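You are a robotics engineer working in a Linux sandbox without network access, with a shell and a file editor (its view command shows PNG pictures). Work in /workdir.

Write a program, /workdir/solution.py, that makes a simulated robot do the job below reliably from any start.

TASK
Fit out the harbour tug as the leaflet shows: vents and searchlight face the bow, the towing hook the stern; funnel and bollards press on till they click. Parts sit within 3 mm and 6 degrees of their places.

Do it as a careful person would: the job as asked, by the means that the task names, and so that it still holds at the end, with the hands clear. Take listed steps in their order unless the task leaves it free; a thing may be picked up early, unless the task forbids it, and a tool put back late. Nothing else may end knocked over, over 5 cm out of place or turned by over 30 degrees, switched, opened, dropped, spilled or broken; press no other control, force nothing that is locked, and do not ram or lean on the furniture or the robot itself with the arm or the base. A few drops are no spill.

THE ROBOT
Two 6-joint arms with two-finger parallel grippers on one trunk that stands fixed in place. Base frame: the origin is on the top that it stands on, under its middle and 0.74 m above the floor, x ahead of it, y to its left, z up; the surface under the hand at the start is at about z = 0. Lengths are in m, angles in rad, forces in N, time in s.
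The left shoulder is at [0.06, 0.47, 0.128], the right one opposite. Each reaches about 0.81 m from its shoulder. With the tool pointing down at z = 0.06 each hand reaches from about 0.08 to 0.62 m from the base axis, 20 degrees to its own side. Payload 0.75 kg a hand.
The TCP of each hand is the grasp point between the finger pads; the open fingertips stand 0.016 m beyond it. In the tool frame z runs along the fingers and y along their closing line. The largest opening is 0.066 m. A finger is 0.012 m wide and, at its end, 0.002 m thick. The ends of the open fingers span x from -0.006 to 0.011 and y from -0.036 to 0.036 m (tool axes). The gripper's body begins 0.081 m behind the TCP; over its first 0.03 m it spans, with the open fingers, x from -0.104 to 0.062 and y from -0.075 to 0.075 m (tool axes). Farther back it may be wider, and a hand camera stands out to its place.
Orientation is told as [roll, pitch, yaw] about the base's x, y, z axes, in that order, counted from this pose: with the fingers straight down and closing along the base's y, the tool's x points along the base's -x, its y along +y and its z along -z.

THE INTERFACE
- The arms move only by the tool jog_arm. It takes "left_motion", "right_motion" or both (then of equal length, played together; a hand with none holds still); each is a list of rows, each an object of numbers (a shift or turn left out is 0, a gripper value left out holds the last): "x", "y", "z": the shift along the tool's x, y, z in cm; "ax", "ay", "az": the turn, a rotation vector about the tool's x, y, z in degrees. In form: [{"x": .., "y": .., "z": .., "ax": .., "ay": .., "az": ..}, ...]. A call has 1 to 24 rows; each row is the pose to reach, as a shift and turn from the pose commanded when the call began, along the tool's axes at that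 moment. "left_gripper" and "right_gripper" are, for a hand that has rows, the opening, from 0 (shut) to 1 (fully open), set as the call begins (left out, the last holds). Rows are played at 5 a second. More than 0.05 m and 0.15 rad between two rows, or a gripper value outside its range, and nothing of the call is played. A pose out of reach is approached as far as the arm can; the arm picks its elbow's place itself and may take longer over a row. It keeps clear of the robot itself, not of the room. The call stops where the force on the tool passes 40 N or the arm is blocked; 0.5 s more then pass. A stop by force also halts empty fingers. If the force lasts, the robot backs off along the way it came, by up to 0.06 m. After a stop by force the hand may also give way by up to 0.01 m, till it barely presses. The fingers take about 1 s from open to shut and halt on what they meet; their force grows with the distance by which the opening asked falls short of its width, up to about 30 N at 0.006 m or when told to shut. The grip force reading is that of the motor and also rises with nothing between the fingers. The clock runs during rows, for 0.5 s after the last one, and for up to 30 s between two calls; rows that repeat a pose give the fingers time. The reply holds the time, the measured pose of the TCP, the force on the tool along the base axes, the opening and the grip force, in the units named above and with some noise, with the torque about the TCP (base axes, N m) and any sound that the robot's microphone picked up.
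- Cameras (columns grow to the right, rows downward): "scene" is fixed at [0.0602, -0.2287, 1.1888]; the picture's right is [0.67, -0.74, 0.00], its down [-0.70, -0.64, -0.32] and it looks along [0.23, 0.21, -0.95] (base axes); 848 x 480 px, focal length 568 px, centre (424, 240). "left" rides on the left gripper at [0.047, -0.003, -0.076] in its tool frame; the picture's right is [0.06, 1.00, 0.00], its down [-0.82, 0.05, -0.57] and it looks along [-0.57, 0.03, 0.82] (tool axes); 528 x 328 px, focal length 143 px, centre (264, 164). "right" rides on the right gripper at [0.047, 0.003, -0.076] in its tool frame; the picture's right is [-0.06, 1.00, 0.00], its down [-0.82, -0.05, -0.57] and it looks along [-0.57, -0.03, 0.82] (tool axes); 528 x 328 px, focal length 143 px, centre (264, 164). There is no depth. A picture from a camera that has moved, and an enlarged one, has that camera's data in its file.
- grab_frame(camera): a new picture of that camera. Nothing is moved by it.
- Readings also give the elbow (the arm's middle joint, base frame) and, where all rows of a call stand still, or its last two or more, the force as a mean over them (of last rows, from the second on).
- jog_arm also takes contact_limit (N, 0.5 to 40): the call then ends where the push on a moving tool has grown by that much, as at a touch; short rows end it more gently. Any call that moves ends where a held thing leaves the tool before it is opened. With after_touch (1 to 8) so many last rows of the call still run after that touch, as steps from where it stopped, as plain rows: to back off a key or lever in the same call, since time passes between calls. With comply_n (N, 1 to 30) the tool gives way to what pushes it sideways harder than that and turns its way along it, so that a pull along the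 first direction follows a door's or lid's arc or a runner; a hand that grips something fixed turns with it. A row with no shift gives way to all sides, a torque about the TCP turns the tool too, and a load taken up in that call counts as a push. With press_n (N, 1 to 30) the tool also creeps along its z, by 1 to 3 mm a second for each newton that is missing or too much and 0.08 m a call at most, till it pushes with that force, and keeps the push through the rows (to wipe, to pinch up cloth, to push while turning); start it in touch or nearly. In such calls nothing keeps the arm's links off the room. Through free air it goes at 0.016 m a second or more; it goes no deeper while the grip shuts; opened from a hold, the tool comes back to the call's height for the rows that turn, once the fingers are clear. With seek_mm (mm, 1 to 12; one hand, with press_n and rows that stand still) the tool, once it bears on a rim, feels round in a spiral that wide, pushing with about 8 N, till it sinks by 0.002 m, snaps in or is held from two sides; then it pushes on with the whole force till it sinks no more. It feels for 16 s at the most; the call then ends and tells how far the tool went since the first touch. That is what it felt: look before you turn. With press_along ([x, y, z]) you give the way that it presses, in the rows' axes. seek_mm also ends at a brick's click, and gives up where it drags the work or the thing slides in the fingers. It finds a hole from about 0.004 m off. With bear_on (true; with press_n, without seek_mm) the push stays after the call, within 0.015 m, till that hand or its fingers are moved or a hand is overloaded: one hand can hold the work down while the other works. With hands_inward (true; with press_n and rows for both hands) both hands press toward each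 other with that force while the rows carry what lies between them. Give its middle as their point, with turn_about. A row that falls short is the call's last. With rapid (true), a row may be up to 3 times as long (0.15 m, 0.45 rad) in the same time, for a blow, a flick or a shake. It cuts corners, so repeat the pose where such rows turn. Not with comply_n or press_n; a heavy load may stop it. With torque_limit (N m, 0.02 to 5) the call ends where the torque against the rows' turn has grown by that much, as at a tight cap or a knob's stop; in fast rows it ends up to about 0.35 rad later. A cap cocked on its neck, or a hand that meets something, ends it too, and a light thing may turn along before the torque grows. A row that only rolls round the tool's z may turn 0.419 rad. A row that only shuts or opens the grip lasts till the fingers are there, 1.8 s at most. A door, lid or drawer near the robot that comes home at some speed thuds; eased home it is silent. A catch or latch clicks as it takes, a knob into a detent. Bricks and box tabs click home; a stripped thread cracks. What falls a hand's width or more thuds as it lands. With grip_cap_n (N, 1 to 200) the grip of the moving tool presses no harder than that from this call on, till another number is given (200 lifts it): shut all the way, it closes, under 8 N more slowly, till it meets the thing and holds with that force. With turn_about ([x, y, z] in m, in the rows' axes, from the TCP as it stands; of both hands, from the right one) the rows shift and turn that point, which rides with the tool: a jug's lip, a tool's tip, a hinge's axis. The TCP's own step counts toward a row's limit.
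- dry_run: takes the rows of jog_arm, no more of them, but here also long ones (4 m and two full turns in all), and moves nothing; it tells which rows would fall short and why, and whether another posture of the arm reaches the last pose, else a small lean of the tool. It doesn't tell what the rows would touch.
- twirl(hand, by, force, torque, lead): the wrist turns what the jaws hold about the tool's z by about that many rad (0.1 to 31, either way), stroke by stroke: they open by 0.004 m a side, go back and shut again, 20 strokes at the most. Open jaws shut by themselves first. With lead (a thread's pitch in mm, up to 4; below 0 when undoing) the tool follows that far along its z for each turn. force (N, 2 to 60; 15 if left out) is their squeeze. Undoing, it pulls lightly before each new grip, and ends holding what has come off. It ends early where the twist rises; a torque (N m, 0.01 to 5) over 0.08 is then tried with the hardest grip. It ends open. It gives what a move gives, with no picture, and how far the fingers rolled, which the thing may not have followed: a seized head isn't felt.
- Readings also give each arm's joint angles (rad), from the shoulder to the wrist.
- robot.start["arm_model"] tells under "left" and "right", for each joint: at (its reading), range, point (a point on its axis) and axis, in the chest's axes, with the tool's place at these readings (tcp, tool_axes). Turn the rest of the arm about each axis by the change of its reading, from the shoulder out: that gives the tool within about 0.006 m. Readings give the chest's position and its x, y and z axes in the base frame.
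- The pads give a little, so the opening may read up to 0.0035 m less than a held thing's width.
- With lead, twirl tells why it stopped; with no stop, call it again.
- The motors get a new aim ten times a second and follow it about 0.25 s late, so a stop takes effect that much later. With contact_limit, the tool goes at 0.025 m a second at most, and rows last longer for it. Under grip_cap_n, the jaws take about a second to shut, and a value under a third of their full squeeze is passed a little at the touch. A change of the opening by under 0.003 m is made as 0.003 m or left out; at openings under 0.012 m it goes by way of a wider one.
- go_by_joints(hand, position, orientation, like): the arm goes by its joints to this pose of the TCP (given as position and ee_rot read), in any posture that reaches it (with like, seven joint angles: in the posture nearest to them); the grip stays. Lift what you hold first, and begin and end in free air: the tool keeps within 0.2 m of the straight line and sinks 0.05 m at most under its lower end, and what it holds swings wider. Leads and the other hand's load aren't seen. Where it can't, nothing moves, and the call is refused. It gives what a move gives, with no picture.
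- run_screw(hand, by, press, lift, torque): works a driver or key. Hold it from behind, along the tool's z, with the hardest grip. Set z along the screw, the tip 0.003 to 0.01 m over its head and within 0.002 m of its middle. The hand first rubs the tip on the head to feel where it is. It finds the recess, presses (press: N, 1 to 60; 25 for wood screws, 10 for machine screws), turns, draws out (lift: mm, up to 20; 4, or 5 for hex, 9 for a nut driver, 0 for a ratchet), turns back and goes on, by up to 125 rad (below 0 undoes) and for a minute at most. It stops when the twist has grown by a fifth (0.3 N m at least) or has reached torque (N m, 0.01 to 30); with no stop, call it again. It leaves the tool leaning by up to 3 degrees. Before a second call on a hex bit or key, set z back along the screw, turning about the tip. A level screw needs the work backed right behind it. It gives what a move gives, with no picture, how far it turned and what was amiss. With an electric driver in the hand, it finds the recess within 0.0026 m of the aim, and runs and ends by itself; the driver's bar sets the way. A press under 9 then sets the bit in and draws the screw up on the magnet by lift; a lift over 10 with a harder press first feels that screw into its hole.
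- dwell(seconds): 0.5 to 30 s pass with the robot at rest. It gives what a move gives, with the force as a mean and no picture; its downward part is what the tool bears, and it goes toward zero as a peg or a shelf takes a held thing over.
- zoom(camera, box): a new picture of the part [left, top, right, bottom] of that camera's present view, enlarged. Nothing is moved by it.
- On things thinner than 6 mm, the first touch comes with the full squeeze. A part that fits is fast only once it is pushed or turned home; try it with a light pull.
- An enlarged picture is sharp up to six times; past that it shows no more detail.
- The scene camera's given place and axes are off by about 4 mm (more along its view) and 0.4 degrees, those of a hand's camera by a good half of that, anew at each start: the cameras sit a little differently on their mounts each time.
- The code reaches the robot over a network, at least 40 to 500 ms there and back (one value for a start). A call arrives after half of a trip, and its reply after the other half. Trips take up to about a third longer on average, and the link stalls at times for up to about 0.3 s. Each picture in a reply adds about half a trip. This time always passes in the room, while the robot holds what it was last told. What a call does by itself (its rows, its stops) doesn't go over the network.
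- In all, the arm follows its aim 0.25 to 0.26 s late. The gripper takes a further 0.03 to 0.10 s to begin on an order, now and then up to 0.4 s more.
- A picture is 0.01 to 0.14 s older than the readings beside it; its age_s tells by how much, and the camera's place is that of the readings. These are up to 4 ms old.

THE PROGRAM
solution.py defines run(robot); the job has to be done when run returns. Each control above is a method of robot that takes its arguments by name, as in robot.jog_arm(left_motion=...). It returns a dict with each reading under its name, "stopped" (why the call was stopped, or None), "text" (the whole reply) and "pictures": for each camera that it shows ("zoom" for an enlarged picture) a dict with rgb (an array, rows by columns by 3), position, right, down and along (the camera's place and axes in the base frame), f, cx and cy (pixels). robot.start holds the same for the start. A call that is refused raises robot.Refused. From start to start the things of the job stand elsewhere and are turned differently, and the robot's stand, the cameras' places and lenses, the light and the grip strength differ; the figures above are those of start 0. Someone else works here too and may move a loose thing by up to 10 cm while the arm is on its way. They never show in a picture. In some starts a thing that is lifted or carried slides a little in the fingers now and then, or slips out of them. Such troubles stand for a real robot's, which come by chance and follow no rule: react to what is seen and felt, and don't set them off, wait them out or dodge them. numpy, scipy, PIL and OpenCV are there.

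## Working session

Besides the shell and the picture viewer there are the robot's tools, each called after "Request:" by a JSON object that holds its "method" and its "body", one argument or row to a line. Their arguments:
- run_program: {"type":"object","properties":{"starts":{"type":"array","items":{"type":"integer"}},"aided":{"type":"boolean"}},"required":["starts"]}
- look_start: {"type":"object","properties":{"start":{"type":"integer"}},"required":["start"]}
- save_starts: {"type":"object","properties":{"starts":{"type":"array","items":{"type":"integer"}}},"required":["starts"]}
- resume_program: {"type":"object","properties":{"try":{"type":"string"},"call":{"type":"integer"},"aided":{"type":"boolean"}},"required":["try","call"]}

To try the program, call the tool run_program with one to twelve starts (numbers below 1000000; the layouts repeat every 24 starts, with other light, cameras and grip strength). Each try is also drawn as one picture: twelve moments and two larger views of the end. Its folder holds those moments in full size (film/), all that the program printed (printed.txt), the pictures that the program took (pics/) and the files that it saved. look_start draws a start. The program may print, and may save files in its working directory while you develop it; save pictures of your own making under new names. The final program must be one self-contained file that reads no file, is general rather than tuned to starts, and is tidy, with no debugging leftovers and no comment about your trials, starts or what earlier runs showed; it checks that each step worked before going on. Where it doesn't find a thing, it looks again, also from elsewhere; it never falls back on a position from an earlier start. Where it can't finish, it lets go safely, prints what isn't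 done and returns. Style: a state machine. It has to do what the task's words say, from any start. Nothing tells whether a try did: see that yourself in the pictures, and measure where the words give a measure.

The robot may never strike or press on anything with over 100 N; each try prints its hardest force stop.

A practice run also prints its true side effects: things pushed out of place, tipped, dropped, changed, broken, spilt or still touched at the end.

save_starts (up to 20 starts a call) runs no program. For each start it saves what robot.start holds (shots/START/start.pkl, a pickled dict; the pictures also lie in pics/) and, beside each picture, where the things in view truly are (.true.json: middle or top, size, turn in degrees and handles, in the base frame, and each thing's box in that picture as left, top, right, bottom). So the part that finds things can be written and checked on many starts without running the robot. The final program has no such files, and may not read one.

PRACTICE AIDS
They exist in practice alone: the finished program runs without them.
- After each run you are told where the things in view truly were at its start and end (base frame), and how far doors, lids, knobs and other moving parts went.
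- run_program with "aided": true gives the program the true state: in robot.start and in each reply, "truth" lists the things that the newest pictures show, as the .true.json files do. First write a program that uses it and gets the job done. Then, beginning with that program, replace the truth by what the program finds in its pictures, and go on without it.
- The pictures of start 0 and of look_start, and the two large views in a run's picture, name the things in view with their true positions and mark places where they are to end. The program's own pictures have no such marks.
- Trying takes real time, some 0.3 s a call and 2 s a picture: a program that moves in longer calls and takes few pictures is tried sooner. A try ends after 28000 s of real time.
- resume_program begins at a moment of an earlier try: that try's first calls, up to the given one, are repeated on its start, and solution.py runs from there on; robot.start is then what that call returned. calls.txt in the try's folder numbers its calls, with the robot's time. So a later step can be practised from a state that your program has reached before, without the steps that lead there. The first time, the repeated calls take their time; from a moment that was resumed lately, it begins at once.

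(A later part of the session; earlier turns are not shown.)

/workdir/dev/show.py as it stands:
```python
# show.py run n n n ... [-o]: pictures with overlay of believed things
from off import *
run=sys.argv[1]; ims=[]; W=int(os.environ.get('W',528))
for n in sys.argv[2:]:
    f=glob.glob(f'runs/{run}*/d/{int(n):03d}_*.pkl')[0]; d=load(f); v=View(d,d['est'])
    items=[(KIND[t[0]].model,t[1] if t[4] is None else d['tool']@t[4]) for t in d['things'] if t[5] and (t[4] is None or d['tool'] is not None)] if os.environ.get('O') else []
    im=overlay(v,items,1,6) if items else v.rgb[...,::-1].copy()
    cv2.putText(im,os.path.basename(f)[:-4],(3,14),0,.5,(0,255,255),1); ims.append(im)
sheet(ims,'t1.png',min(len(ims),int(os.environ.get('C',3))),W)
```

```bash
cd /workdir; cat src/l_job.py
```

```text
# ---------------------------------------------------------------- the job


class Job:
    """The state machine: each state does one step, checks it, and gives the next state."""

    MOST_TRIES, MOST_PRESSES, MOST_SEARCHES, MOST_TROUBLES = 16, 5, 4, 40
    BUILT_OVER = (2, 3, 7, 8)

    def __init__(self, robot):
        self.rig = Rig(robot, self.hear)
        self.site = Site(self.rig)
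        self.arms = list(self.rig.arms.values())
        self.slot = self.move = self.thing = self.arm = self.seat = self.hunch = None
        self.searches = self.troubles = self.repeats = self.pecks = 0
        self.upset = self.quitting = False
        self.stations, self.fits, self.last_seen = [], [], None

    def hear(self, snapped):
        """Notes that the clicking part nearest to a hand has snapped home, or has popped off again."""
        def distance(slot):
            return min(gap(arm.pose(), self.site.place_of(slot))[0] for arm in self.arms)
        if self.site.hull_start is not None:
            slot = min((slot for slot in self.site.slots if slot.kind.clicks), key=distance)
            slot.clicked, slot.reviewed = snapped, False

    def wake(self):
        for arm in self.arms:
            arm.take_up()
        for arm in self.arms:
            park(self.site, arm)
        return self.find_hull

    def find_hull(self):
        """Looks for the hull from above, or else with the hands' cameras."""
        site = self.site
        if site.find_hull(self.rig.shoot("scene")):
            return self.measure
        for arm in self.arms:
            travel(site, arm, arm.chain.solve(tool_at([0.33, arm.chain.base[1, 3] / 4, 0.3], 0))[0])
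            if site.find_hull(self.rig.shoot(arm.side)):
                return self.measure
        return self.give_up

    def measure(self):
        """Finds the leaflet's stand, and how the arms' readings are off."""
        site = self.site
        for arm in self.arms:
            park(site, arm)
        shot = self.rig.shoot("scene")
        site.find_leaflet(shot)
        site.learn_from_hull(self.rig.shoot("scene", apply(site.hull(), HULL.box), 0.03))
        for arm in self.arms:
            calibrate(site, arm)
            park(site, arm)
        site.find_leaflet(shot)
        self.last_seen = site.hull()[:3, 3]
        return self.survey

    def survey(self):
        """Looks over the whole table from above."""
        site = self.site
        for arm in self.arms:
            park(site, arm)
        site.unseen = table_points(site)
        scan(site, "scene", self.upset)
        return self.inspect

    def inspect(self):
        """Takes a hand's camera to one part that is unsure, or to one place that has been hidden."""
        site = self.site
        unsure = [thing for thing in site.loose() if not thing.sure and len(thing.eyes) < 3]
        if unsure:
            thing = min(unsure, key=lambda thing: min(np.linalg.norm(thing.middle() - arm.pose()[:3, 3]) for arm in self.arms))
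            arm = look_at(site, apply(thing.pose, thing.model.points[::5]), 0.19 + 0.05 * bool(site.missing()), [thing], thing.eyes)
            thing.eyes.append(self.rig.eye(arm.side if arm else "scene")[:3, 3])
        elif site.missing() and len(site.unseen):
            near = np.linalg.norm(site.unseen[:, None] - site.unseen, axis=2) < 0.07
            best = np.argmax(near.sum(1) / (0.3 + np.linalg.norm(site.unseen - self.last_seen, axis=1)) ** 4)
            arm = look_at(site, site.unseen[near[best]], 0.25)
            site.unseen = site.unseen[np.linalg.norm(site.unseen - site.unseen[best], axis=1) > 0.03]
        else:
            return self.choose
        if arm:
            scan(site, arm.side, self.upset)
        return self.inspect

    def look_about(self):
        """Looks for a part near the hand, when it isn't where it was thought to be."""
        site, thing = self.site, self.thing
        if thing in site.things:
            site.things.remove(thing)
        self.last_seen = thing.middle()
        self.stations = deck_stations(site, self.last_seen, 0.16) if self.last_seen[2] > 0.07 else []
        scan(site, self.arm.side, self.upset)
        return self.search_deck

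    def search_deck(self):
        """Looks for missing parts on one stretch of the deck."""
        site = self.site
        if not site.missing():
            return self.inspect
        if not self.stations:
            return self.survey
        points = self.stations.pop(0)
        arm = look_at(site, points, 0.2, [slot.thing for slot in site.fitted()], slant=0.25 * self.searches)
        if arm:
            site.learn_from_hull(self.rig.zoom(arm.side, *CLEAR_OF_FINGERS))
            take_stock_aboard(site, self.rig.shoot(arm.side, points, 0.02))
        return self.search_deck

    def choose(self):
        """Turns to the next slot, once the parts that it would cover have had a second look."""
        site, self.thing, self.move = self.site, None, None
        slot = next((slot for slot in site.slots if not slot.thing), None)
        due = [done for done in site.fitted() if not done.reviewed
               and (not slot or done.step < slot.step and (done.step in self.BUILT_OVER or done.wants_click()))]
        if self.quitting or not slot and not due:
            return self.finish
        self.slot = due[0] if due else slot
        if due:
            return self.review
        if slot.kind in site.missing() and self.searches < self.MOST_SEARCHES:
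            self.searches, self.upset = self.searches + 1, True
            self.stations = deck_stations(site, self.last_seen, 1.0)
            return self.search_deck
        slot.tries += 1
        return self.plan_move if site.loose(slot.kind) and slot.tries <= self.MOST_TRIES else self.give_up

    def plan_move(self):
        """Plans the next move: one that keeps a later part within reach, or else one for the slot."""
        site, kind, tries, move = self.site, self.slot.kind, self.slot.tries, None
        for thing in site.loose() if self.slot.step > 2 else ():
            if not move and not thing.vetted and thing.kind is not kind:
                move = forestall(site, thing)
                thing.vetted = not move or tries > 5
        if not move:
            move, cost, self.slot = plan(site, kind)
            for thing in site.loose(kind) if cost > 3 * EASY_COST else ():
                other = make_room(site, thing) or (None if move else fetch(site, thing))
                if other:
                    move = other
                    break
            if not move or move.take.cost > HARD_COST and tries % 3 or tries % 5 == 0:
                things = [move.thing] if move else site.loose(kind)
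                move = next(filter(None, (shove_aside(site, thing) for thing in things if not thing.aboard())), move)
        if not move:
            for thing in site.loose(kind):
                thing.sure, thing.eyes = thing.aboard(), []
            return self.inspect
        self.move, self.thing, self.arm, self.repeats, self.hunch = move, move.thing, move.arm, 0, None
        return self.shove if isinstance(move, Shove) else self.approach

    def shove(self):
        """Slides a part that the fingers can't get round to a freer place."""
        site, thing, arm, take = self.site, self.thing, self.arm, self.move.take
        go_above(site, take, take.empty, take.opening)
        before = thing.middle()
        if look_again(site, self.rig.shoot(arm.side, thing.corners(), 0.03), thing):
            if np.linalg.norm(thing.middle() - before) > 5 * MM:
                return self.choose
            self.upset = True
            for shift in [0.01 * unit(take.empty), 0 * UP] + take.loaded:
                go(arm, shifted(take.tool, shift), 0.008)
        return self.look_about

    def approach(self):
        """Takes the hand near the part, and has a last look at how that lies."""
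        site, thing, move, planned = self.site, self.thing, self.move, self.move.take
        go_above(site, planned, planned.empty, planned.opening)
        held, room = inverse(thing.pose) @ planned.tool, Room(site.solids([thing]))
        tight = room.for_hand(planned.tool[None], planned.opening)[0]
        if not look_again(site, self.rig.shoot(self.arm.side, thing.corners(), 0.03), thing):
            return self.look_about
        tool, room = thing.pose @ held, Room(site.solids([thing]))
        take = Stance(room, thing.kind, thing.pose).best_access(self.arm, tool[None], [planned.grip], move.width)
        self.repeats += 1
        if not take or take.cost > planned.cost + EASY_COST or self.repeats > 3:
            shift, turn = gap(tool, planned.tool)
            if shift > 4 * MM or turn > 5 * DEG or room.for_hand(planned.tool[None], planned.opening)[0] < tight - 3 * MM:
                return self.choose
            planned.tool = shifted(planned.tool, apply(tool, PAD[:3, 3]) - apply(planned.tool, PAD[:3, 3]))
            return self.pick
        shift, turn = gap(shifted(take.tool, take.empty), shifted(planned.tool, planned.empty))
        move.take = take
        return self.approach if shift > 0.012 or turn > 0.15 else self.pick

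    def pick(self):
        thing, arm, take = self.thing, self.arm, self.move.take
        go(arm, shifted(take.tool, take.empty))
        if not grasp(take, thing, self.move.width):
            self.upset = True
            arm.shunned.append(take.tool)
            arm.set_fingers(take.opening)
            go(arm, shifted(take.tool, take.empty))
            return self.look_about
        thing.holder, arm.load, self.repeats = arm, thing, 0
        for shift in take.loaded:
            go(arm, shifted(take.tool, shift))
        return self.carry

    def carry(self):
        """Takes the part to just over its target, or over the open table if it sits badly in the fingers."""
        move, arm = self.move, self.arm
        self.repeats += 1
        leave = self.repeats < 5 and move.target.access_with(arm, self.thing.grip, move.width)
        if not leave or leave.cost > move.leave.cost + 2 * EASY_COST:
            move.target, leave = place_for_load(self.site, arm, move.width) or way_back(self.site, move)
        move.leave = leave
        go_above(self.site, leave, leave.loaded[-1])
        return self.align

    def align(self):
        """Looks at how the part sits in the fingers, and at where it is to go."""
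        site, move, arm, thing = self.site, self.move, self.arm, self.thing
        if is_empty(arm, move.width):
            raise Trouble("the part is gone from the fingers")
        study_grip(site, arm)
        shift, turn = gap(move.leave.grip, thing.grip)
        if (shift > 4 * MM or turn > 6 * DEG) and self.repeats < 6:
            return self.carry
        self.seat = move.leave.tool @ move.leave.grip
        if move.target.seated:
            self.seat = study_ground(site, arm, self.slot) @ inverse(move.target.pose) @ self.seat
            self.hunch, self.pecks = (self.hunch, self.pecks) if self.hunch else (Hunch(), 0)
            return self.insert
        take_stock(site, self.rig.shoot(arm.side, apply(self.seat, thing.model.box), 0.04))
        room = Room(site.solids())
        if min(room.for_load(self.seat[None], thing.model), room.for_hand(move.leave.tool[None], move.leave.opening)) < LEAST_ROOM:
            self.repeats = max(self.repeats, 5)
            return self.carry if self.repeats < 8 else self.set_down
        return self.set_down

    def set_down(self):
        thing, arm = self.thing, self.arm
        tool = self.seat @ inverse(thing.grip)
        go(arm, shifted(tool, 0.008 * UP))
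        bear_down(arm, shifted(tool, -MM * UP), 1.0, 0.006)
        thing.pose, thing.cov = self.seat, level_doubt(self.seat, 3, 0.5, 0.4, 4)
        thing.moves, thing.vetted, thing.holder = thing.moves + 1, True, None
        self.let_go(0.0)
        return self.choose

    def insert(self):
        """Makes one try at the seat; after a miss the grip is looked at anew."""
        site, thing, arm, slot = self.site, self.thing, self.arm, self.slot
        self.pecks += 1
        if try_seat(site, arm, slot, self.seat, self.hunch, 5.0 if thing.kind.clicks else 5.0 + min(2 * slot.tries, 8)):
            site.fit_into(slot, thing)
            self.fits = []
            self.let_go(1.5)
            return self.verify
        study_grip(site, arm)
        shift, turn = gap(self.move.leave.grip, thing.grip)
        if self.pecks % 6 and shift < 4 * MM and turn < 6 * DEG:
            return self.insert
        go(arm, shifted(arm.pose(), 0.02 * UP))
        arm.take_up()
        if self.pecks >= 12 + 2 * min(slot.tries, 4):
            arm.shunned.append(self.move.leave.tool)
            self.repeats = 5
        return self.carry

    def let_go(self, force):
        """Opens the fingers while the part bears on its seat with no more than a force, and draws the hand away."""
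        arm, leave = self.arm, self.move.leave
        arm.load = None
        go(arm, arm.pose(), push=-force * UP)
        here = arm.pose()
        arm.set_fingers(leave.opening)
        if gap(here, arm.pose())[0] > 1.5 * MM:
            ease_to(arm, here, (1.0, 1.0, 1.0), 2)
        go(arm, shifted(here, leave.empty))

    def review(self):
        """Goes for a second look at a fitted part, from a side that shows its height."""
        site, thing = self.site, self.slot.thing
        self.thing, self.slot.reviewed, thing.eyes, self.fits = thing, True, [], []
        if not seen_aslant(site, self.arm, thing):
            self.arm = look_at(site, apply(thing.pose, thing.model.points[::5]), 0.18, [thing], slant=0.7) or self.arm
        return self.verify

    def verify(self):
        """Looks whether the part sits in its place, and again from elsewhere if it doesn't seem to."""
        site, thing, slot = self.site, self.thing, self.slot
        if self.fits:
            self.arm = look_at(site, apply(thing.pose, thing.model.points[::5]), 0.17, [thing], thing.eyes, 0.6) or self.arm
        self.seat = study_ground(site, self.arm, slot)
        shot = self.rig.shoot(self.arm.side, apply(self.seat, thing.model.box), 0.014)
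        fit, seated = study_seated(site, shot, thing, self.seat)
        thing.eyes.append(shot.pose()[:3, 3])
        self.fits.append(fit)
        if not seated:
            if len(self.fits) == 1 and self.move and not borne_out(fit):
                return self.feel
            return self.verify if len(self.fits) < 3 else self.mend
        play = np.clip((inverse(self.seat) @ fit.pose)[:3, 3], -MM, MM) * [0.6, 0.6, 0]
        thing.pose, self.searches = site.place_of(slot) @ frame(play), 0
        return self.press if slot.wants_click() and slot.presses < self.MOST_PRESSES else self.choose

    def feel(self):
        """Shuts the fingers that have just let go of a part, in case it has stayed on one of them."""
        thing, arm = self.thing, self.arm
        arm.set_fingers(0.0)
        if is_empty(arm, self.move.width):
            arm.set_fingers(self.move.leave.opening)
            return self.verify
        self.slot.clear()
        thing.slot, thing.holder, arm.load, self.repeats = None, arm, thing, 0
        return self.carry

    def mend(self):
        """Decides what is to be done about a part that isn't in its place."""
        thing, slot, fit = self.thing, self.slot, max(self.fits, key=lambda fit: fit.support)
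        if borne_out(fit) and on_its_stud(thing.kind, self.seat, fit.pose) and slot.presses < 2:
            return self.press
        slot.clear()
        thing.slot, self.upset = None, True
        if not borne_out(fit):
            return self.look_about
        thing.pose, thing.cov = fit.pose, level_doubt(fit.pose, 1, 1, 2, 2)
        return self.choose

    def press(self):
        """Presses a part home with the shut fingertips."""
        site, thing, slot = self.site, self.thing, self.slot
        slot.presses, thing.eyes, self.fits, self.move = slot.presses + 1, [], [], None
        access = way_to_press(site, thing)
        if access:
            self.arm = arm = access.arm
            go_above(site, access, access.empty, 0.0)
            tool = shifted(access.tool, apply(study_ground(site, arm, slot), thing.kind.crown) - apply(thing.pose, thing.kind.crown))
            ease_to(arm, shifted(tool, (thing.kind.entry + 3 * MM) * UP), (0.8, 0.8, 1.5), 3)
            bear_down(arm, tool, 4.0)
            press_home(arm, slot, 27 + 3 * slot.presses if thing.kind.clicks else 20)
            go(arm, shifted(tool, 0.01 * UP))
            go(arm, shifted(tool, access.empty))
            arm.set_fingers(FULL_OPENING / 2)
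            if slot.wants_click():
                arm.shunned.append(access.tool)
        return self.verify

    def recover(self):
        """Gets the arms going again after a step went wrong."""
        site, arm, thing = self.site, self.arm, self.thing
        self.troubles += 1
        self.quitting |= self.troubles > self.MOST_TROUBLES
        if self.troubles > self.MOST_TROUBLES + 6:
            return self.report
        if arm and arm.load:
            self.rig.call("dwell", seconds=1.0)
            if is_empty(arm, self.move.width):
                thing.pose, thing.holder, arm.load = arm.pose() @ thing.grip, None, None
                return self.find_dropped
        for one in self.arms:
            if one.adrift:
                back_off(site, one)
        if arm and arm.load:
            arm.shunned.append(self.move.leave.tool)
            self.repeats = max(self.repeats, 5 * self.quitting)
            return self.carry
        if self.quitting:
            return self.finish
        if self.last_seen is None:
            return self.find_hull if site.hull_start is None else self.measure
        if thing and thing.slot:
            return self.verify
        if self.move:
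            self.move.arm.shunned.append(self.move.take.tool)
        return self.inspect

    def find_dropped(self):
        """Frees the hand from which a part has slipped; over its seat, the part may have fallen into place."""
        thing, arm, slot = self.thing, self.arm, self.slot
        self.upset = True
        self.site.things.remove(thing)
        for one in self.arms:
            back_off(self.site, one)
        arm.set_fingers(FULL_OPENING)
        if not self.move.target.seated or np.linalg.norm((thing.pose - self.move.target.pose)[:2, 3]) > 0.01:
            return self.look_about
        self.site.things.append(thing)
        self.site.fit_into(slot, thing)
        self.fits, self.move = [], None
        return self.verify

    def give_up(self):
        self.quitting = True
        return self.finish

    def finish(self):
        for arm in self.arms:
            park(self.site, arm)
        return self.report

    def report(self):
        undone = [slot.kind.name + (" (no click was heard)" if slot.thing else "")
                  for slot in self.site.slots if not slot.thing or slot.wants_click()]
        print("Not fitted: " + ", ".join(undone) if undone else "The tug is fitted out.")


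def run(robot):
    job = Job(robot)
    state = job.wake
    while state:
        try:
            state = state()
        except (Trouble, ValueError, IndexError, cv2.error):
            state = job.recover
```

```bash
cd /workdir; cat src/k_hand.py src/h_moves.py
```

```text
# ---------------------------------------------------------------- handling a part

GENTLE_GRIP = 7


def in_tool(grip, shift, turn):
    """The covariance of a held part's pose from deviations (mm, degrees) along and about the axes at the pads."""
    carry = adjoint(inverse(grip) @ PAD)
    return carry @ spread(shift, turn) @ carry.T


def go(arm, target, pace=0.02, **options):
    stopped = arm.slide(target, pace, **options)
    if stopped:
        raise Trouble(stopped)


def ease_to(arm, target, within, tries):
    """Takes the tool straight to a pose, and corrects what it misses by along the base's axes."""
    for _ in range(tries):
        go(arm, target, 0.012)
        if (np.abs(arm.pose()[:3, 3] - target[:3, 3]) < np.array(within) * MM).all():
            break


def go_above(site, access, shift, opening=None):
    travel(site, access.arm, access.arm.chain.solve(shifted(access.tool, shift))[0], opening)


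def back_off(site, arm):
    """Takes a hand that was stopped into free air by the roomiest way."""
    here, room, choices = arm.pose(), Room(site.solids()), []
    arm.adrift = False
    for way in (UP, unit(UP - here[:3, 2]), -here[:3, 2]):
        if arm.straight(here, shifted(here, 0.05 * way)) is not None:
            tools = frames(here[:3, 3] + np.outer([0.01, 0.02, 0.035, 0.05], way), here[:3, :3])
            choices.append((room.for_hand(tools, arm.opening()).sum(), way))
    if choices:
        arm.slide(shifted(here, 0.05 * max(choices, key=lambda choice: choice[0])[1]))
    arm.take_up()


def holds(arm, width):
    return abs(arm.opening() - width + 0.5 * MM) < max(4 * MM, 0.12 * width) and arm.opening() > 2.5 * MM


def is_empty(arm, width):
    return arm.opening() < max(min(width - 6 * MM, 0.5 * width), 2.5 * MM)


def grasp(access, thing, width):
    """Closes the fingers on a part; tells whether they hold it."""
    arm = access.arm
    if abs(arm.opening() - access.opening) > 1.5 * MM:
        arm.set_fingers(access.opening)
    go(arm, shifted(access.tool, 0.012 * unit(access.empty)))
    ease_to(arm, access.tool, (1.5, 1.5, 1.2), 3)
    for _ in range(2):
        if apply(arm.pose(), hand_at(access.opening))[:, 2].min() < 5 * MM and arm.pushes_down() > 8:
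            go(arm, shifted(arm.pose(), 1.5 * MM * UP))
    missed = to_twist(inverse(access.tool @ PAD) @ arm.pose() @ PAD) * [1, 0, 1, 0, 1, 0]
    arm.set_fingers(0.0, GENTLE_GRIP)
    arm.set_fingers(0.0)
    thing.grip = PAD @ inverse(from_twist(missed)) @ inverse(PAD) @ access.grip
    return holds(arm, width)


def study_grip(site, arm):
    """Finds in a picture how the part sits in the fingers; gives the fit, or None if it can't be made out."""
    thing = arm.load
    shot = site.rig.shoot(arm.side, apply(arm.pose() @ thing.grip, thing.model.box), 0.012)
    search, T, best = Search(site, shot, [thing]), shot.tool() @ thing.grip, None
    for margin, *doubt in ((0.0, (0.7, 0.4, 0.7), (1, 1.5, 1)), (0.04, (3, 0.6, 3), (2, 9, 2)), (0.1, (5, 1, 5), (6, 20, 6))):
        if not best or best.support < 0.55 or margin < 0.1:
            fit = search.judge(thing.kind, locate(thing.model, search.view, T, in_tool(thing.grip, *doubt), 3.0, 3000))
            best = fit if not best or fit.support > best.support + margin and fit.traced > best.traced else best
    if best.support < 0.42:
        return None
    thing.grip = inverse(shot.tool()) @ best.pose
    return best


def study_ground(site, arm, slot):
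    """Where pictures show a slot to be, by the hull and by the part that bears the slot."""
    hull = site.learn_from_hull(site.rig.zoom(arm.side, np.array([264, 110]), 0.67))
    seen = np.eye(4) if hull is None else hull @ inverse(site.hull())
    if slot.bearer:
        bearer = slot.bearer.thing
        search, T = Search(site, site.rig.shoot(arm.side, bearer.corners(), 0.008), [bearer]), seen @ bearer.pose
        fit = search.judge(bearer.kind, locate(bearer.model, search.view, T, bearer.cov + search.shot.wobble(T), 3.0, 1500))
        if fit.support > 0.55 and fit.shown > 0.25 and gap(T, fit.pose)[0] < 2 * MM:
            return fit.pose @ slot.place
    return seen @ site.place_of(slot)


def bear_down(arm, target, force, pace=0.01, rest=0):
    """Lowers the tool toward a pose and pushes down with a force; tells how far above the pose it stays."""
    path = arm.straight(arm.pose(), target)
    if path is None:
        raise Trouble("the way leaves the arm's reach")
    stopped = arm.follow(np.r_[path, path[-1:]], pace, push=-force * UP, rest=rest)
    if stopped:
        raise Trouble(stopped)
    return arm.pose()[2, 3] - target[2, 3]


def press_home(arm, slot, most):
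    """Pushes straight down, harder each time, till a click is heard or the force reads as high as it may."""
    here = arm.pose()
    for force in range(9, 34, 4):
        if slot.clicked or arm.pushes_down() > most:
            break
        bear_down(arm, frame([*here[:2, 3], arm.pose()[2, 3] - 0.5 * MM], here[:3, :3]), force, 0.012, 2)


def rise_over(seat, pose, model):
    """How far the highest corner of a part's underside stands above its seat."""
    return apply(inverse(seat) @ pose, model.box[::2])[:, 2].max()


class Hunch:
    """Where, beside the place that the pictures gave, a seat may truly lie."""

    STEP, CATCH = 0.25 * MM, 1.1 * MM

    def __init__(self):
        self.offsets = np.stack(np.meshgrid(*[np.arange(-20, 21) * self.STEP] * 2, [0.0], indexing="ij"), -1)[:, :, 0]
        squares = (self.offsets ** 2).sum(-1)
        self.odds = np.exp(-0.5 * squares / (0.8 * MM) ** 2) + 0.04 * np.exp(-0.5 * squares / (2 * MM) ** 2)

    def best(self):
        return self.offsets.reshape(-1, 3)[cv2.GaussianBlur(self.odds, (0, 0), 0.7 * self.CATCH / self.STEP).argmax()]

    def rule_out(self, offset):
        self.odds *= 1 - 0.85 / (1 + (np.linalg.norm((self.offsets - offset)[..., :2], axis=-1) / self.CATCH) ** 6)


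def try_seat(site, arm, slot, seat, hunch, force):
    """Lowers the held part once where its seat most likely is; tells whether it went all the way down."""
    thing, entry = arm.load, arm.load.kind.entry
    tool = shifted(seat, hunch.best()) @ inverse(thing.grip)
    ease_to(arm, shifted(tool, (entry + 3.5 * MM) * UP), (0.6, 0.6, 1.5), 3)
    left = bear_down(arm, shifted(tool, max(0.3 * entry, entry - 6 * MM) * UP), 2.5)
    offset, sank = (arm.pose() @ thing.grip - seat)[:3, 3], left < min(0.7 * entry, 6 * MM) - 2.6 * MM
    if sank:
        here = arm.pose()
        bear_down(arm, frame([*here[:2, 3], tool[2, 3]], here[:3, :3]), force)
        study_grip(site, arm)
        if slot.clicked or rise_over(seat, arm.pose() @ thing.grip, thing.model) < min(0.45 * entry, 3.5 * MM):
            return True
    hunch.rule_out(offset)
    here = arm.pose()
    go(arm, shifted(here, (entry + 4 * MM - apply(inverse(seat) @ here @ thing.grip, thing.model.box)[:, 2].min()) * UP))
    return False


def misplacement(kind, seat, pose):
    """The shift and the angle by which a part is off its seat, allowing for its equal turns."""
    shift = apply(pose, kind.model.centre) - apply(seat, kind.model.centre)
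    if kind.turns == ROUND:
        return shift, np.arccos(min(seat[:3, 2] @ pose[:3, 2], 1))
    return shift, min(gap(seat @ equal, pose)[1] for equal in kind.equals)


def study_seated(site, shot, thing, seat):
    """Fits a part at its seat and about it; gives the better fit, and whether that has the part in its place."""
    search, kind, best = Search(site, shot, [thing]), thing.kind, None
    for rise, doubt in ((0.0, (0.5, 0.3, 0.5, 2.0)), (0.4 * kind.entry, (1.5, 0.4 * kind.entry / MM, 4.0, 4.0))):
        pose = shifted(seat, rise * UP)
        fit = search.judge(kind, locate(kind.model, search.view, pose, level_doubt(pose, *doubt) + shot.wobble(pose), 3.0, 2500))
        best = fit if not best or fit.support > best.support + 0.04 and fit.traced > best.traced else best
    shift, turn = misplacement(kind, seat, best.pose)
    sight = unit(apply(seat, kind.model.centre) - shot.pose()[:3, 3])
    across, along = np.linalg.norm(np.cross(shift, sight)), abs(shift @ sight)
    return best, best.support > 0.5 and across < 1.7 * MM and along < 4.2 * MM and turn < 5 * DEG


def on_its_stud(kind, seat, pose):
    """Whether a part has entered its seat, so that a push can take it home."""
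    shift, turn = misplacement(kind, seat, pose)
    return np.linalg.norm(shift[:2]) < 3 * MM and shift[2] < kind.entry - MM and turn < 12 * DEG


def seen_aslant(site, arm, thing):
    """Whether a hand's camera has a clear, slanting view of a part from where it is."""
    camera = Camera({**site.rig.wide[arm.side], "rgb": np.empty(site.rig.shapes[arm.side][::-1])}, site.rig.eye(arm.side),
                    site.solids([thing]) + [(solid, arm.pose()) for solid in finger_solids(arm.opening())])
    sight = thing.middle() - camera.pose[:3, 3]
    return (np.linalg.norm(sight) < 0.25 and unit(sight)[2] > -0.85 and unit(sight) @ camera.pose[:3, 2] > 0.75
            and camera.sees(apply(thing.pose, thing.model.points[::5])).mean() > 0.7)

# ---------------------------------------------------------------- getting about and looking

SIGHT = unit([-0.2, 0.0, 1.0])
CLEAR_OF_FINGERS = (np.array([264, 93]), 0.57)


def tool_at(position, yaw, pitch=0.0):
    return frame(position, rot_z(yaw) @ rot_y(pitch) @ DOWNWARD)


def parked(arm):
    return arm.chain.solve(tool_at([0.25, np.sign(arm.chain.base[1, 3]) * 0.5, 0.35], 0))[0]


def effort(start, ends):
    """Roughly the seconds that the way from one posture to others takes."""
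    return (np.abs(ends - start) * [2.5, 2.5, 2.0, 1.4, 1.4, 1.4]).max(-1)


def route(site, arm, posture, opening=None):
    room, load = Room(site.solids()), arm.load and (arm.load.model, arm.load.grip)
    for wanted in (0.02, 0.012, 0.006, 0.003):
        path = Router(room, arm, (arm.joints(), posture), max(opening or 0, arm.opening()), load, wanted).route()
        if path is not None:
            return path
    return None


def travel(site, arm, posture, opening=None):
    """Takes an arm through free air to a posture, with the other arm out of its way."""
    for other in site.rig.arms.values():
        if other is not arm and not np.array_equal(posture, parked(arm)):
            park(site, other)
    path = route(site, arm, posture, opening)
    if path is None:
        raise Trouble("there is no free way")
    stopped = arm.follow(path, opening=opening)
    if stopped:
        raise Trouble(stopped)


def park(site, arm):
    if np.abs(arm.joints() - parked(arm)).max() > 0.2:
        travel(site, arm, parked(arm))


def viewpoints(site, arm, eye, target, spins=np.arange(12) * np.pi / 6):
    """The postures that hold the camera at the eye with the target in view, the nearest first."""
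    def basis(sight):
        across = unit(np.cross(sight, [1, 0.01, 0]))
        return np.c_[np.cross(across, sight), across, sight]
    axes = basis(unit(target - eye)) @ spin(2, spins) @ basis(SIGHT).T
    postures, slack = arm.chain.solve(frames(eye - axes @ arm.lens()[:3, 3], axes))
    postures = postures[slack > 0.02]
    if len(postures):
        postures = postures[Room(site.solids()).along(arm, postures, FULL_OPENING, None, 0.02) > 0.015]
    return postures[np.argsort(effort(arm.joints(), postures))]


def calibrate(site, arm):
    """Looks at the hull in several postures, which shows how the arm's readings are off."""
    site.learn_from_fingers(site.rig.zoom(arm.side, np.array([264, 160]), 0.45))
    end = np.sign(apply(inverse(site.hull()), arm.chain.base[:3, 3])[0])
    for along, twist, pitch, distance in ((0.15, 0, 0, 0.22), (0.1, 2.2, 0.3, 0.19), (0.05, 0.6, -0.3, 0.21),
                                          (0.12, -1.8, 0.2, 0.18)):
        target = apply(site.hull(), [end * along, 0, DECK * MM])
        tool = tool_at(target, heading(target - arm.chain.base[:3, 3]) + end * twist, pitch)
        posture, slack = arm.chain.solve(tool @ frame(-arm.lens()[:3, 3] - distance * SIGHT))
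        if slack > 0:
            travel(site, arm, posture)
            site.learn_from_hull(site.rig.zoom(arm.side, *CLEAR_OF_FINGERS))
```

```bash
cd /workdir; cat src/d_with_kit.py; cat dev/ed.py; cat dev/lg.sh; cat dev/mk.sh; cat dev/rE.py; W=220 dev/lg.sh 025_start31 682 760
```

```text
# ---------------------------------------------------------------- the parts' kinds and places

# Each colour as the logarithms of red and of blue over green and of its brightness, all against the table's grey.
COLOURS = {"black": (0.03, -0.02, -1.15), "blue": (-0.4, 0.47, -0.36), "brass": (0.3, -0.7, -0.55),
           "brown": (0.45, -0.3, -0.7), "cream": (0.02, -0.11, 0.36), "fir": (-0.39, -0.31, -0.88),
           "green": (-0.5, -0.56, -0.58), "lead": (0.0, 0.02, -0.4), "maroon": (0.6, -0.1, -1.2),
           "ochre": (0.26, -0.51, -0.12), "pale": (0.01, -0.01, 0.16), "pine": (0.19, -0.35, -0.02),
           "red": (1.05, -0.08, -0.68), "rope": (0.1, -0.21, 0.02), "rust": (0.7, -0.44, -0.7),
           "steel": (0.03, -0.03, -0.29), "white": (0.01, -0.03, 0.33), "wood": (0.32, -0.38, -0.22),
           "yellow": (0.14, -1.05, -0.04)}
ROUND = 24
FINGERTIP, PAD_MIDDLE = 16.3, 3.4


def pinch(axis, width, places, cost=0.0, depth=4.0):
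    """Places where the fingers can close along an axis, reaching past each by depth."""
    return [(np.array(place, float), np.eye(3)[axis] if np.isscalar(axis) else axis, width, cost, depth) for place in places]


def faces(length, width, heights, cost=0.0, x=0.0):
    """Pinches on the four sides of a block, at their middles and towards their ends."""
    pinches = []
    for axis, across, along in ((1, width, length), (0, length, width)):
        steps = [0.0] if along < 30 else np.linspace(7 - along / 2, along / 2 - 7, 3 if along < 60 else 5)
        for step in steps if across < 60 else ():
            pinches += pinch(axis, across, [[x + step * axis, step * (1 - axis), z] for z in heights], cost + abs(step) / 20)
    return pinches


def shaft(diameter, heights, cost=0.0, depth=4.0, x=0.0):
    """Pinches all round an upright cylinder."""
    return [one for a in np.arange(ROUND // 2) * 2 * np.pi / ROUND
            for one in pinch(rot_z(a)[:, 0], diameter, [[x, 0, z] for z in heights], cost, depth)]


class Kind:
    """One kind of part: turns counts its equal turns about z, and it sinks by entry (mm) into its seat."""

    def __init__(self, name, model, turns, pinches, entry=8.0, clicks=False):
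        self.name, self.model, self.turns, self.entry, self.clicks = name, model, turns, entry * MM, clicks
        self.equals = frames(np.zeros(3), spin(2, np.arange(turns) * 2 * np.pi / turns))
        grasps, widths, costs = [], [], []
        for place, axis, width, cost, depth in pinches:
            for side in (axis, -axis):
                ahead = -UP if abs(side[2]) < 0.5 else np.eye(3)[0]
                axes = np.c_[np.cross(side, ahead), side, ahead] @ spin(1, np.arange(48) * np.pi / 24)
                grasps.append(frames((place - axes @ [PAD_MIDDLE, 0, FINGERTIP - depth]) * MM, axes))
                widths.append(np.full(48, width * MM))
                costs.append(np.full(48, cost))
        self.grasps, self.widths, self.costs = map(np.concatenate, (grasps, widths, costs))
        self.crown = model.points[np.linalg.norm(model.points[:, :2], axis=1) < 3.5 * MM, 2].max() * UP
        self.families = self.find_families()
        self.rests = self.find_rests()
        self.usual = [rest for rest in self.rests if abs(rest[2, 2] - (not clicks)) < 0.1][:1]

    def find_families(self):
        """Numbers the grasps so that those which differ by an equal turn have the same number."""
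        keys = [(grasps[:, :3] * [1, 1, 1, 50]).reshape(-1, 12) for grasps in (self.grasps, self.equals[-1] @ self.grasps)]
        distance, after = cKDTree(keys[0]).query(keys[1])
        families = np.arange(len(self.grasps))
        after = np.where(distance < 1e-3, after, families)
        for _ in range(self.turns):
            families = np.minimum(families, families[after])
        return families

    def find_rests(self):
        """The poses in which the part can lie on a level, with its middle over the origin, the steadiest first."""
        points = np.concatenate([s.corners + s.radius * np.sign(s.corners - s.corners.mean(0)) for s in self.model.solids])
        points = points - self.model.points.mean(0)
        ups = -ConvexHull(points).equations[:, :3]
        found = []
        for up in ups[np.unique(ups.round(3), axis=0, return_index=True)[1]]:
            R = Rotation.align_vectors([UP], [up])[0].as_matrix()
            laid = points @ R.T
            foot = cv2.convexHull(np.float32(laid[laid[:, 2] < laid[:, 2].min() + 0.05 * MM, :2] / MM))
            found.append((cv2.pointPolygonTest(foot, (0, 0), True) * MM / -laid[:, 2].min(), R))
        rests = []
        for steadiness, R in sorted(found, key=lambda entry: -entry[0]):
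            if steadiness > 0.08 and all((self.equals[:, :3, :3] @ R[2] @ rest[2, :3]).max() < 0.95 for rest in rests):
                lowest = min((s.corners @ R[2]).min() - s.radius for s in self.model.solids)
                rests.append(frame([*-(R @ self.model.centre)[:2], -lowest], R))
        return rests


class Slot:
    """A part's place (mm) on the hull, or on the part in another slot, and the leaflet's step that fills it."""

    def __init__(self, step, kind, place, bearer=None):
        self.step, self.kind, self.place, self.bearer = step, kind, frame(np.array(place) * MM), bearer
        self.tries = 0
        self.clear()

    def clear(self):
        self.thing, self.clicked, self.reviewed, self.presses = None, False, False, 0

    def wants_click(self):
        return self.kind.clicks and not self.clicked


def kit_slots():
    """The leaflet's steps; every part's x is to point to the bow."""
    motor = Kind("drive motor", drive_motor(), 2, pinch(1, 21, [[x, 0, 17.4] for x in (0, -9, 9)], depth=3.5)
                 + pinch(0, 30, [[0, 0, 19]], 1.0), entry=4)
    ballast = Kind("ballast weight", ballast_weight(), 2, faces(34, 26, (12, 16)) + pinch(2, 22, [[0, 0, 11]], 1.0), entry=4)
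    battery = Kind("battery pack", battery_pack(), 2, faces(35, 19, (13, 18)) + pinch(2, 25.5, [[0, 0, 13]], 1.0), entry=4)
    receiver = Kind("radio receiver", radio_receiver(), 2, faces(28, 22, (11, 15)) + pinch(2, 22, [[0, 0, 11]], 1.0), entry=4)
    casing = Kind("engine casing", engine_casing(), 1, faces(92, 58, (24, 29)) + shaft(14, [41], 4.0, 3.5, 20)
                  + pinch(2, 36, [[x, 0, 18] for x in (0, 38, -38)], 3.0), entry=14)
    house = Kind("deckhouse", deckhouse(), 1, faces(92, 58, (26, 34)) + faces(24, 28, [46], 3.0, 16)
                 + pinch(2, 42, [[x, y, 21] for x in (-8, 38) for y in (-20, 20)], 3.0), entry=14)
    bitt = Kind("bollard", bollard(), ROUND, shaft(12, [10], depth=3.0) + pinch(2, 22, [[0, 0, 11]], 1.0, 3.0), clicks=True)
    winch = Kind("anchor winch", anchor_winch(), 2, pinch(1, 28, [[0, 0, 19.5]]) + faces(22, 32, [6.5], 0.8))
    boat = Kind("lifeboat", lifeboat(), 2, pinch(1, 25.3, [[0, 0, 20.5]]) + pinch(0, 36, [[0, 0, 5.5]], 2.0)
                + pinch(2, 26, [[0, 0, 13]], 3.0))
    post = Kind("towing post", towing_post(), 1, pinch(1, 14, [[0, 0, z] for z in (13, 20)]) + pinch(0, 14, [[0, 0, 8]], 1.0)
                + pinch(2, 28, [[0, 0, 14]], 3.0))
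    vent = Kind("cowl vent", cowl_vent(), 1, faces(13, 13, [7.5]) + shaft(9.4, [19], 1.0))
    stack = Kind("funnel", funnel(), ROUND, shaft(32, [34, 46], depth=6.0), entry=10, clicks=True)
    bridge = Kind("wheelhouse", wheelhouse(), 2, faces(44, 46, (17, 25)) + faces(24, 28, [37.5], 4.0))
    roof = Kind("wheelhouse roof", wheelhouse_roof(), 2, faces(50, 54, [6]) + faces(6, 6, [16], 4.0)
                + pinch(2, 11, [[x, y, 5.5] for x, y in ((18, 0), (-18, 0), (0, 20), (0, -20))], 3.0), entry=5)
    lamp = Kind("searchlight", searchlight(), 1, pinch(1, 15, [[0, 0, 19.5]]) + pinch(0, 15.7, [[0, 0, 19.5]], 0.3)
                + faces(13, 13, [7], 0.3))
    pole = Kind("mast", mast(), 2, shaft(6.8, [56]) + shaft(6.5, [70], 0.3) + shaft(6.3, [84], 1.0) + faces(18, 18, [9]))
    slots = [Slot(2, kind, [x, 0, BAY_FLOOR]) for kind, x in ((motor, -71.5), (ballast, -29.5), (battery, 29.5), (receiver, 71.5))]
    aft, fore = Slot(3, casing, [-50.5, 0, BAY_FLOOR]), Slot(3, house, [50.5, 0, BAY_FLOOR])
    slots += [aft, fore] + [Slot(4, bitt, [x, side * y, DECK]) for x, y in ((-157, 37), (130, 40)) for side in (1, -1)]
    slots += [Slot(5, kind, [x, 0, DECK]) for kind, x in ((winch, 163), (boat, -167), (post, -111))]
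    slots += [Slot(6, vent, [-24, y, 36], aft) for y in (18, -18)] + [Slot(6, stack, [20, 0, 36], aft)]
    cabin = Slot(7, bridge, [16, 0, 42], fore)
    top = Slot(8, roof, [0, 0, 34], cabin)
    return slots + [cabin, top, Slot(9, lamp, [0, 0, 11], top), Slot(9, pole, [118, 0, DECK])]
def sub(path,*pairs):
    s=open('/workdir/src/'+path).read()
    for old,new in pairs:
        assert s.count(old)==1,(path,old,s.count(old))
        s=s.replace(old,new)
    open('/workdir/src/'+path,'w').write(s)
def between(path,a,b,new):
    s=open('/workdir/src/'+path).read(); assert s.count(a)==1,(path,a,s.count(a)); i=s.index(a); j=s.index(b,i+1) if b else len(s)
    open('/workdir/src/'+path,'w').write(s[:i]+new+s[j:])
#!/bin/bash
# lg.sh RUN_startK from to : compact log between two times
awk -v a=$2 -v b=$3 '$1+0>=a && $1+0<=b' runs/$1/log.txt | grep -v -E "${4:-      move| found |hull surprise| inspect @|(carry|align|insert|verify|choose|pick) @}" | cut -c1-${W:-150}
#!/bin/bash
# usage: mk.sh script.py  -> solution.py = src + script
cd /workdir; cat src/[a-y]_*.py "$@" > solution.py
def run(robot):
    job=begin(robot); state=getattr(job,G['first']); n=0
    try:
        while state and n<700 and not os.path.exists('/workdir/dev/STOP'):
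            n+=1
            try: state=step(job,state)
            except Trouble as t: event('TROUBLE',G['state'],job.thing.kind.name if job.thing else '',t); state=job.recover
    except Exception: log(traceback.format_exc()); print(traceback.format_exc()[-300:])
    finish(job)
 687.4    #176 confirm lifeboat sup0.97 n223 tint0.80 sh1.00 s261 [ 0.7 -0.4  0.3 -0.1 -0.   0.1]
 696.7 EVENT    grasp False lifeboat w 20.8 of 25.3
 699.5 look_about @531
 699.5 EVENT look_about lifeboat
 699.5 search_deck @533
 699.5 plan_move @533
 699.5 approach @533 lifeboat left w25 [0d o14 c0.0 sk0|0d o14 c0.0] seat [405. 188.  13.]
 706.7    #179 confirm lifeboat sup0.97 n222 tint0.81 sh1.00 s260 [-0.3  0.4  0.2  0.1 -0.  -0. ]
 716.4    grasp True lifeboat w 21.1 of 25.3
 724.2    #180 grip sup0.90 n223 tint0.27 sh0.96 s106 [-0.  -0.   0.1  0.6  0.6 -0.1] w 21.1
 724.2    ground [-0.1  0.1  0.7 -0.   0.   0. ]
 728.3    bear 2.5 left -8.2 at [ 3.6 -2.4 -5.8 -0.9 -1.  -0.4]
 729.5    bear 9.0 left -7.7 at [ 3.8 -3.2 -7.5 -1.8 -1.9 -0.6]
 729.5    #182 grip sup0.89 n223 tint0.15 sh0.96 s80 [ -1.4  -0.  -15.1   0.7  -1.   -0.2] w 17.8
 730.6    TRY lifeboat False 1 [ 5.6 -3.   8.2 -1.7 -3.9 -0.4] rise 9.9 lean 3
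 730.6    #183 grip sup0.90 n200 tint0.15 sh0.96 s81 [-0.1  0.  -0.  -0.1 -0.1 -0. ] w 17.8
 736.3    #184 grip sup0.83 n200 tint0.50 sh0.96 s106 [-0.1  0.  -0.   0.  -0.2 -0. ] w 17.8
 736.3 set_down @561
 738.5    bear 1.0 left -1.3 at [-0.5 -0.3 -2.2 -0.2  0.2  0. ]
 742.4 plan_move @566
 742.4 approach @566 lifeboat left w25 [1d o14 c0.0 sk0|0d o14 c0.0] seat [347. 380.  23.]
 743.3    #186 confirm lifeboat sup0.64 n223 tint0.86 sh1.00 s173 [-1.   0.4 -0.2  0.  -0.1  3.3]
 750.9    grasp True lifeboat w 23.1 of 25.3
 755.4    #187 grip sup0.76 n241 tint0.35 sh0.98 s93 [-0.2  0.1 -1.6 -0.2 -0.2  0. ] w 23.1
 755.4    ground [-0.3  0.1 -0.2  0.   0.  -0. ]
 759.7    bear 2.5 left -2.2 at [-0.2  0.8  0.2  0.1  0.4 -0. ]
```

```bash
cd /workdir; grep -n "def lifeboat" -A16 src/d_things.py; O=1 C=3 W=520 python3 dev/show.py 025_start31 176 179 180 182 184 186; for d in runs/025_*; do grep -h "grasp.*lifeboat" $d/log.txt; done
```

```text
153:def lifeboat(length=56, width=25.3, chock=36, chock_width=18, keel=11, keel_length=45, keel_width=19, bilge=15.3,
154-             bilge_length=52.2, bilge_width=24.2, sheer=22, ridge=26, ridge_length=36, ridge_width=4, fullness=0.8):
155-    def lofted(*rings):
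156-        a = np.arange(24) * np.pi / 12
157-        x, y = np.cos(a) / 2, np.sign(np.sin(a)) * np.abs(np.sin(a)) ** fullness / 2
158-        return [np.c_[x * long, y * wide, np.full(24, z)] for z, long, wide in rings]
159-    gunwale = (sheer, length, width)
160-    return Model([block(chock, chock_width, 0, keel, "brown", 0.8),
161-                  Solid(lofted((keel, keel_length, keel_width), (bilge, bilge_length, bilge_width), gunwale), "rust", crease=0),
162-                  Solid(lofted(gunwale, (ridge, ridge_length, ridge_width)), "cream", crease=0)])
163-
164-
165-def funnel(diameter=32, band=34, band_top=46, height=62, bore=14.6):
166-    bands = ((0, band, "yellow"), (band, band_top, "red"), (band_top, height, "black"))
167-    return Model([turned([(low, diameter), (high, diameter)], colour, sides=28) for low, high, colour in bands],
168-                 [drawn_lines(oval(0, bore), -UP, crease=0.5)])
169-
 708.7    grasp True lifeboat w 23.0 of 25.3
 684.1    grasp True lifeboat w 23.2 of 25.3
 609.6    grasp True lifeboat w 23.0 of 25.3
 710.4    grasp True lifeboat w 23.2 of 25.3
 827.9    grasp True lifeboat w 23.0 of 25.3
 894.9    grasp True lifeboat w 23.3 of 25.3
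 828.2    grasp True lifeboat w 23.0 of 25.3
 696.7 EVENT    grasp False lifeboat w 20.8 of 25.3
 716.4    grasp True lifeboat w 21.1 of 25.3
 750.9    grasp True lifeboat w 23.1 of 25.3
 994.5    grasp True lifeboat w 23.0 of 25.3
 985.3    grasp True lifeboat w 23.0 of 25.3
 855.3    grasp True lifeboat w 23.1 of 25.3
 749.4    grasp True lifeboat w 22.7 of 25.3
```

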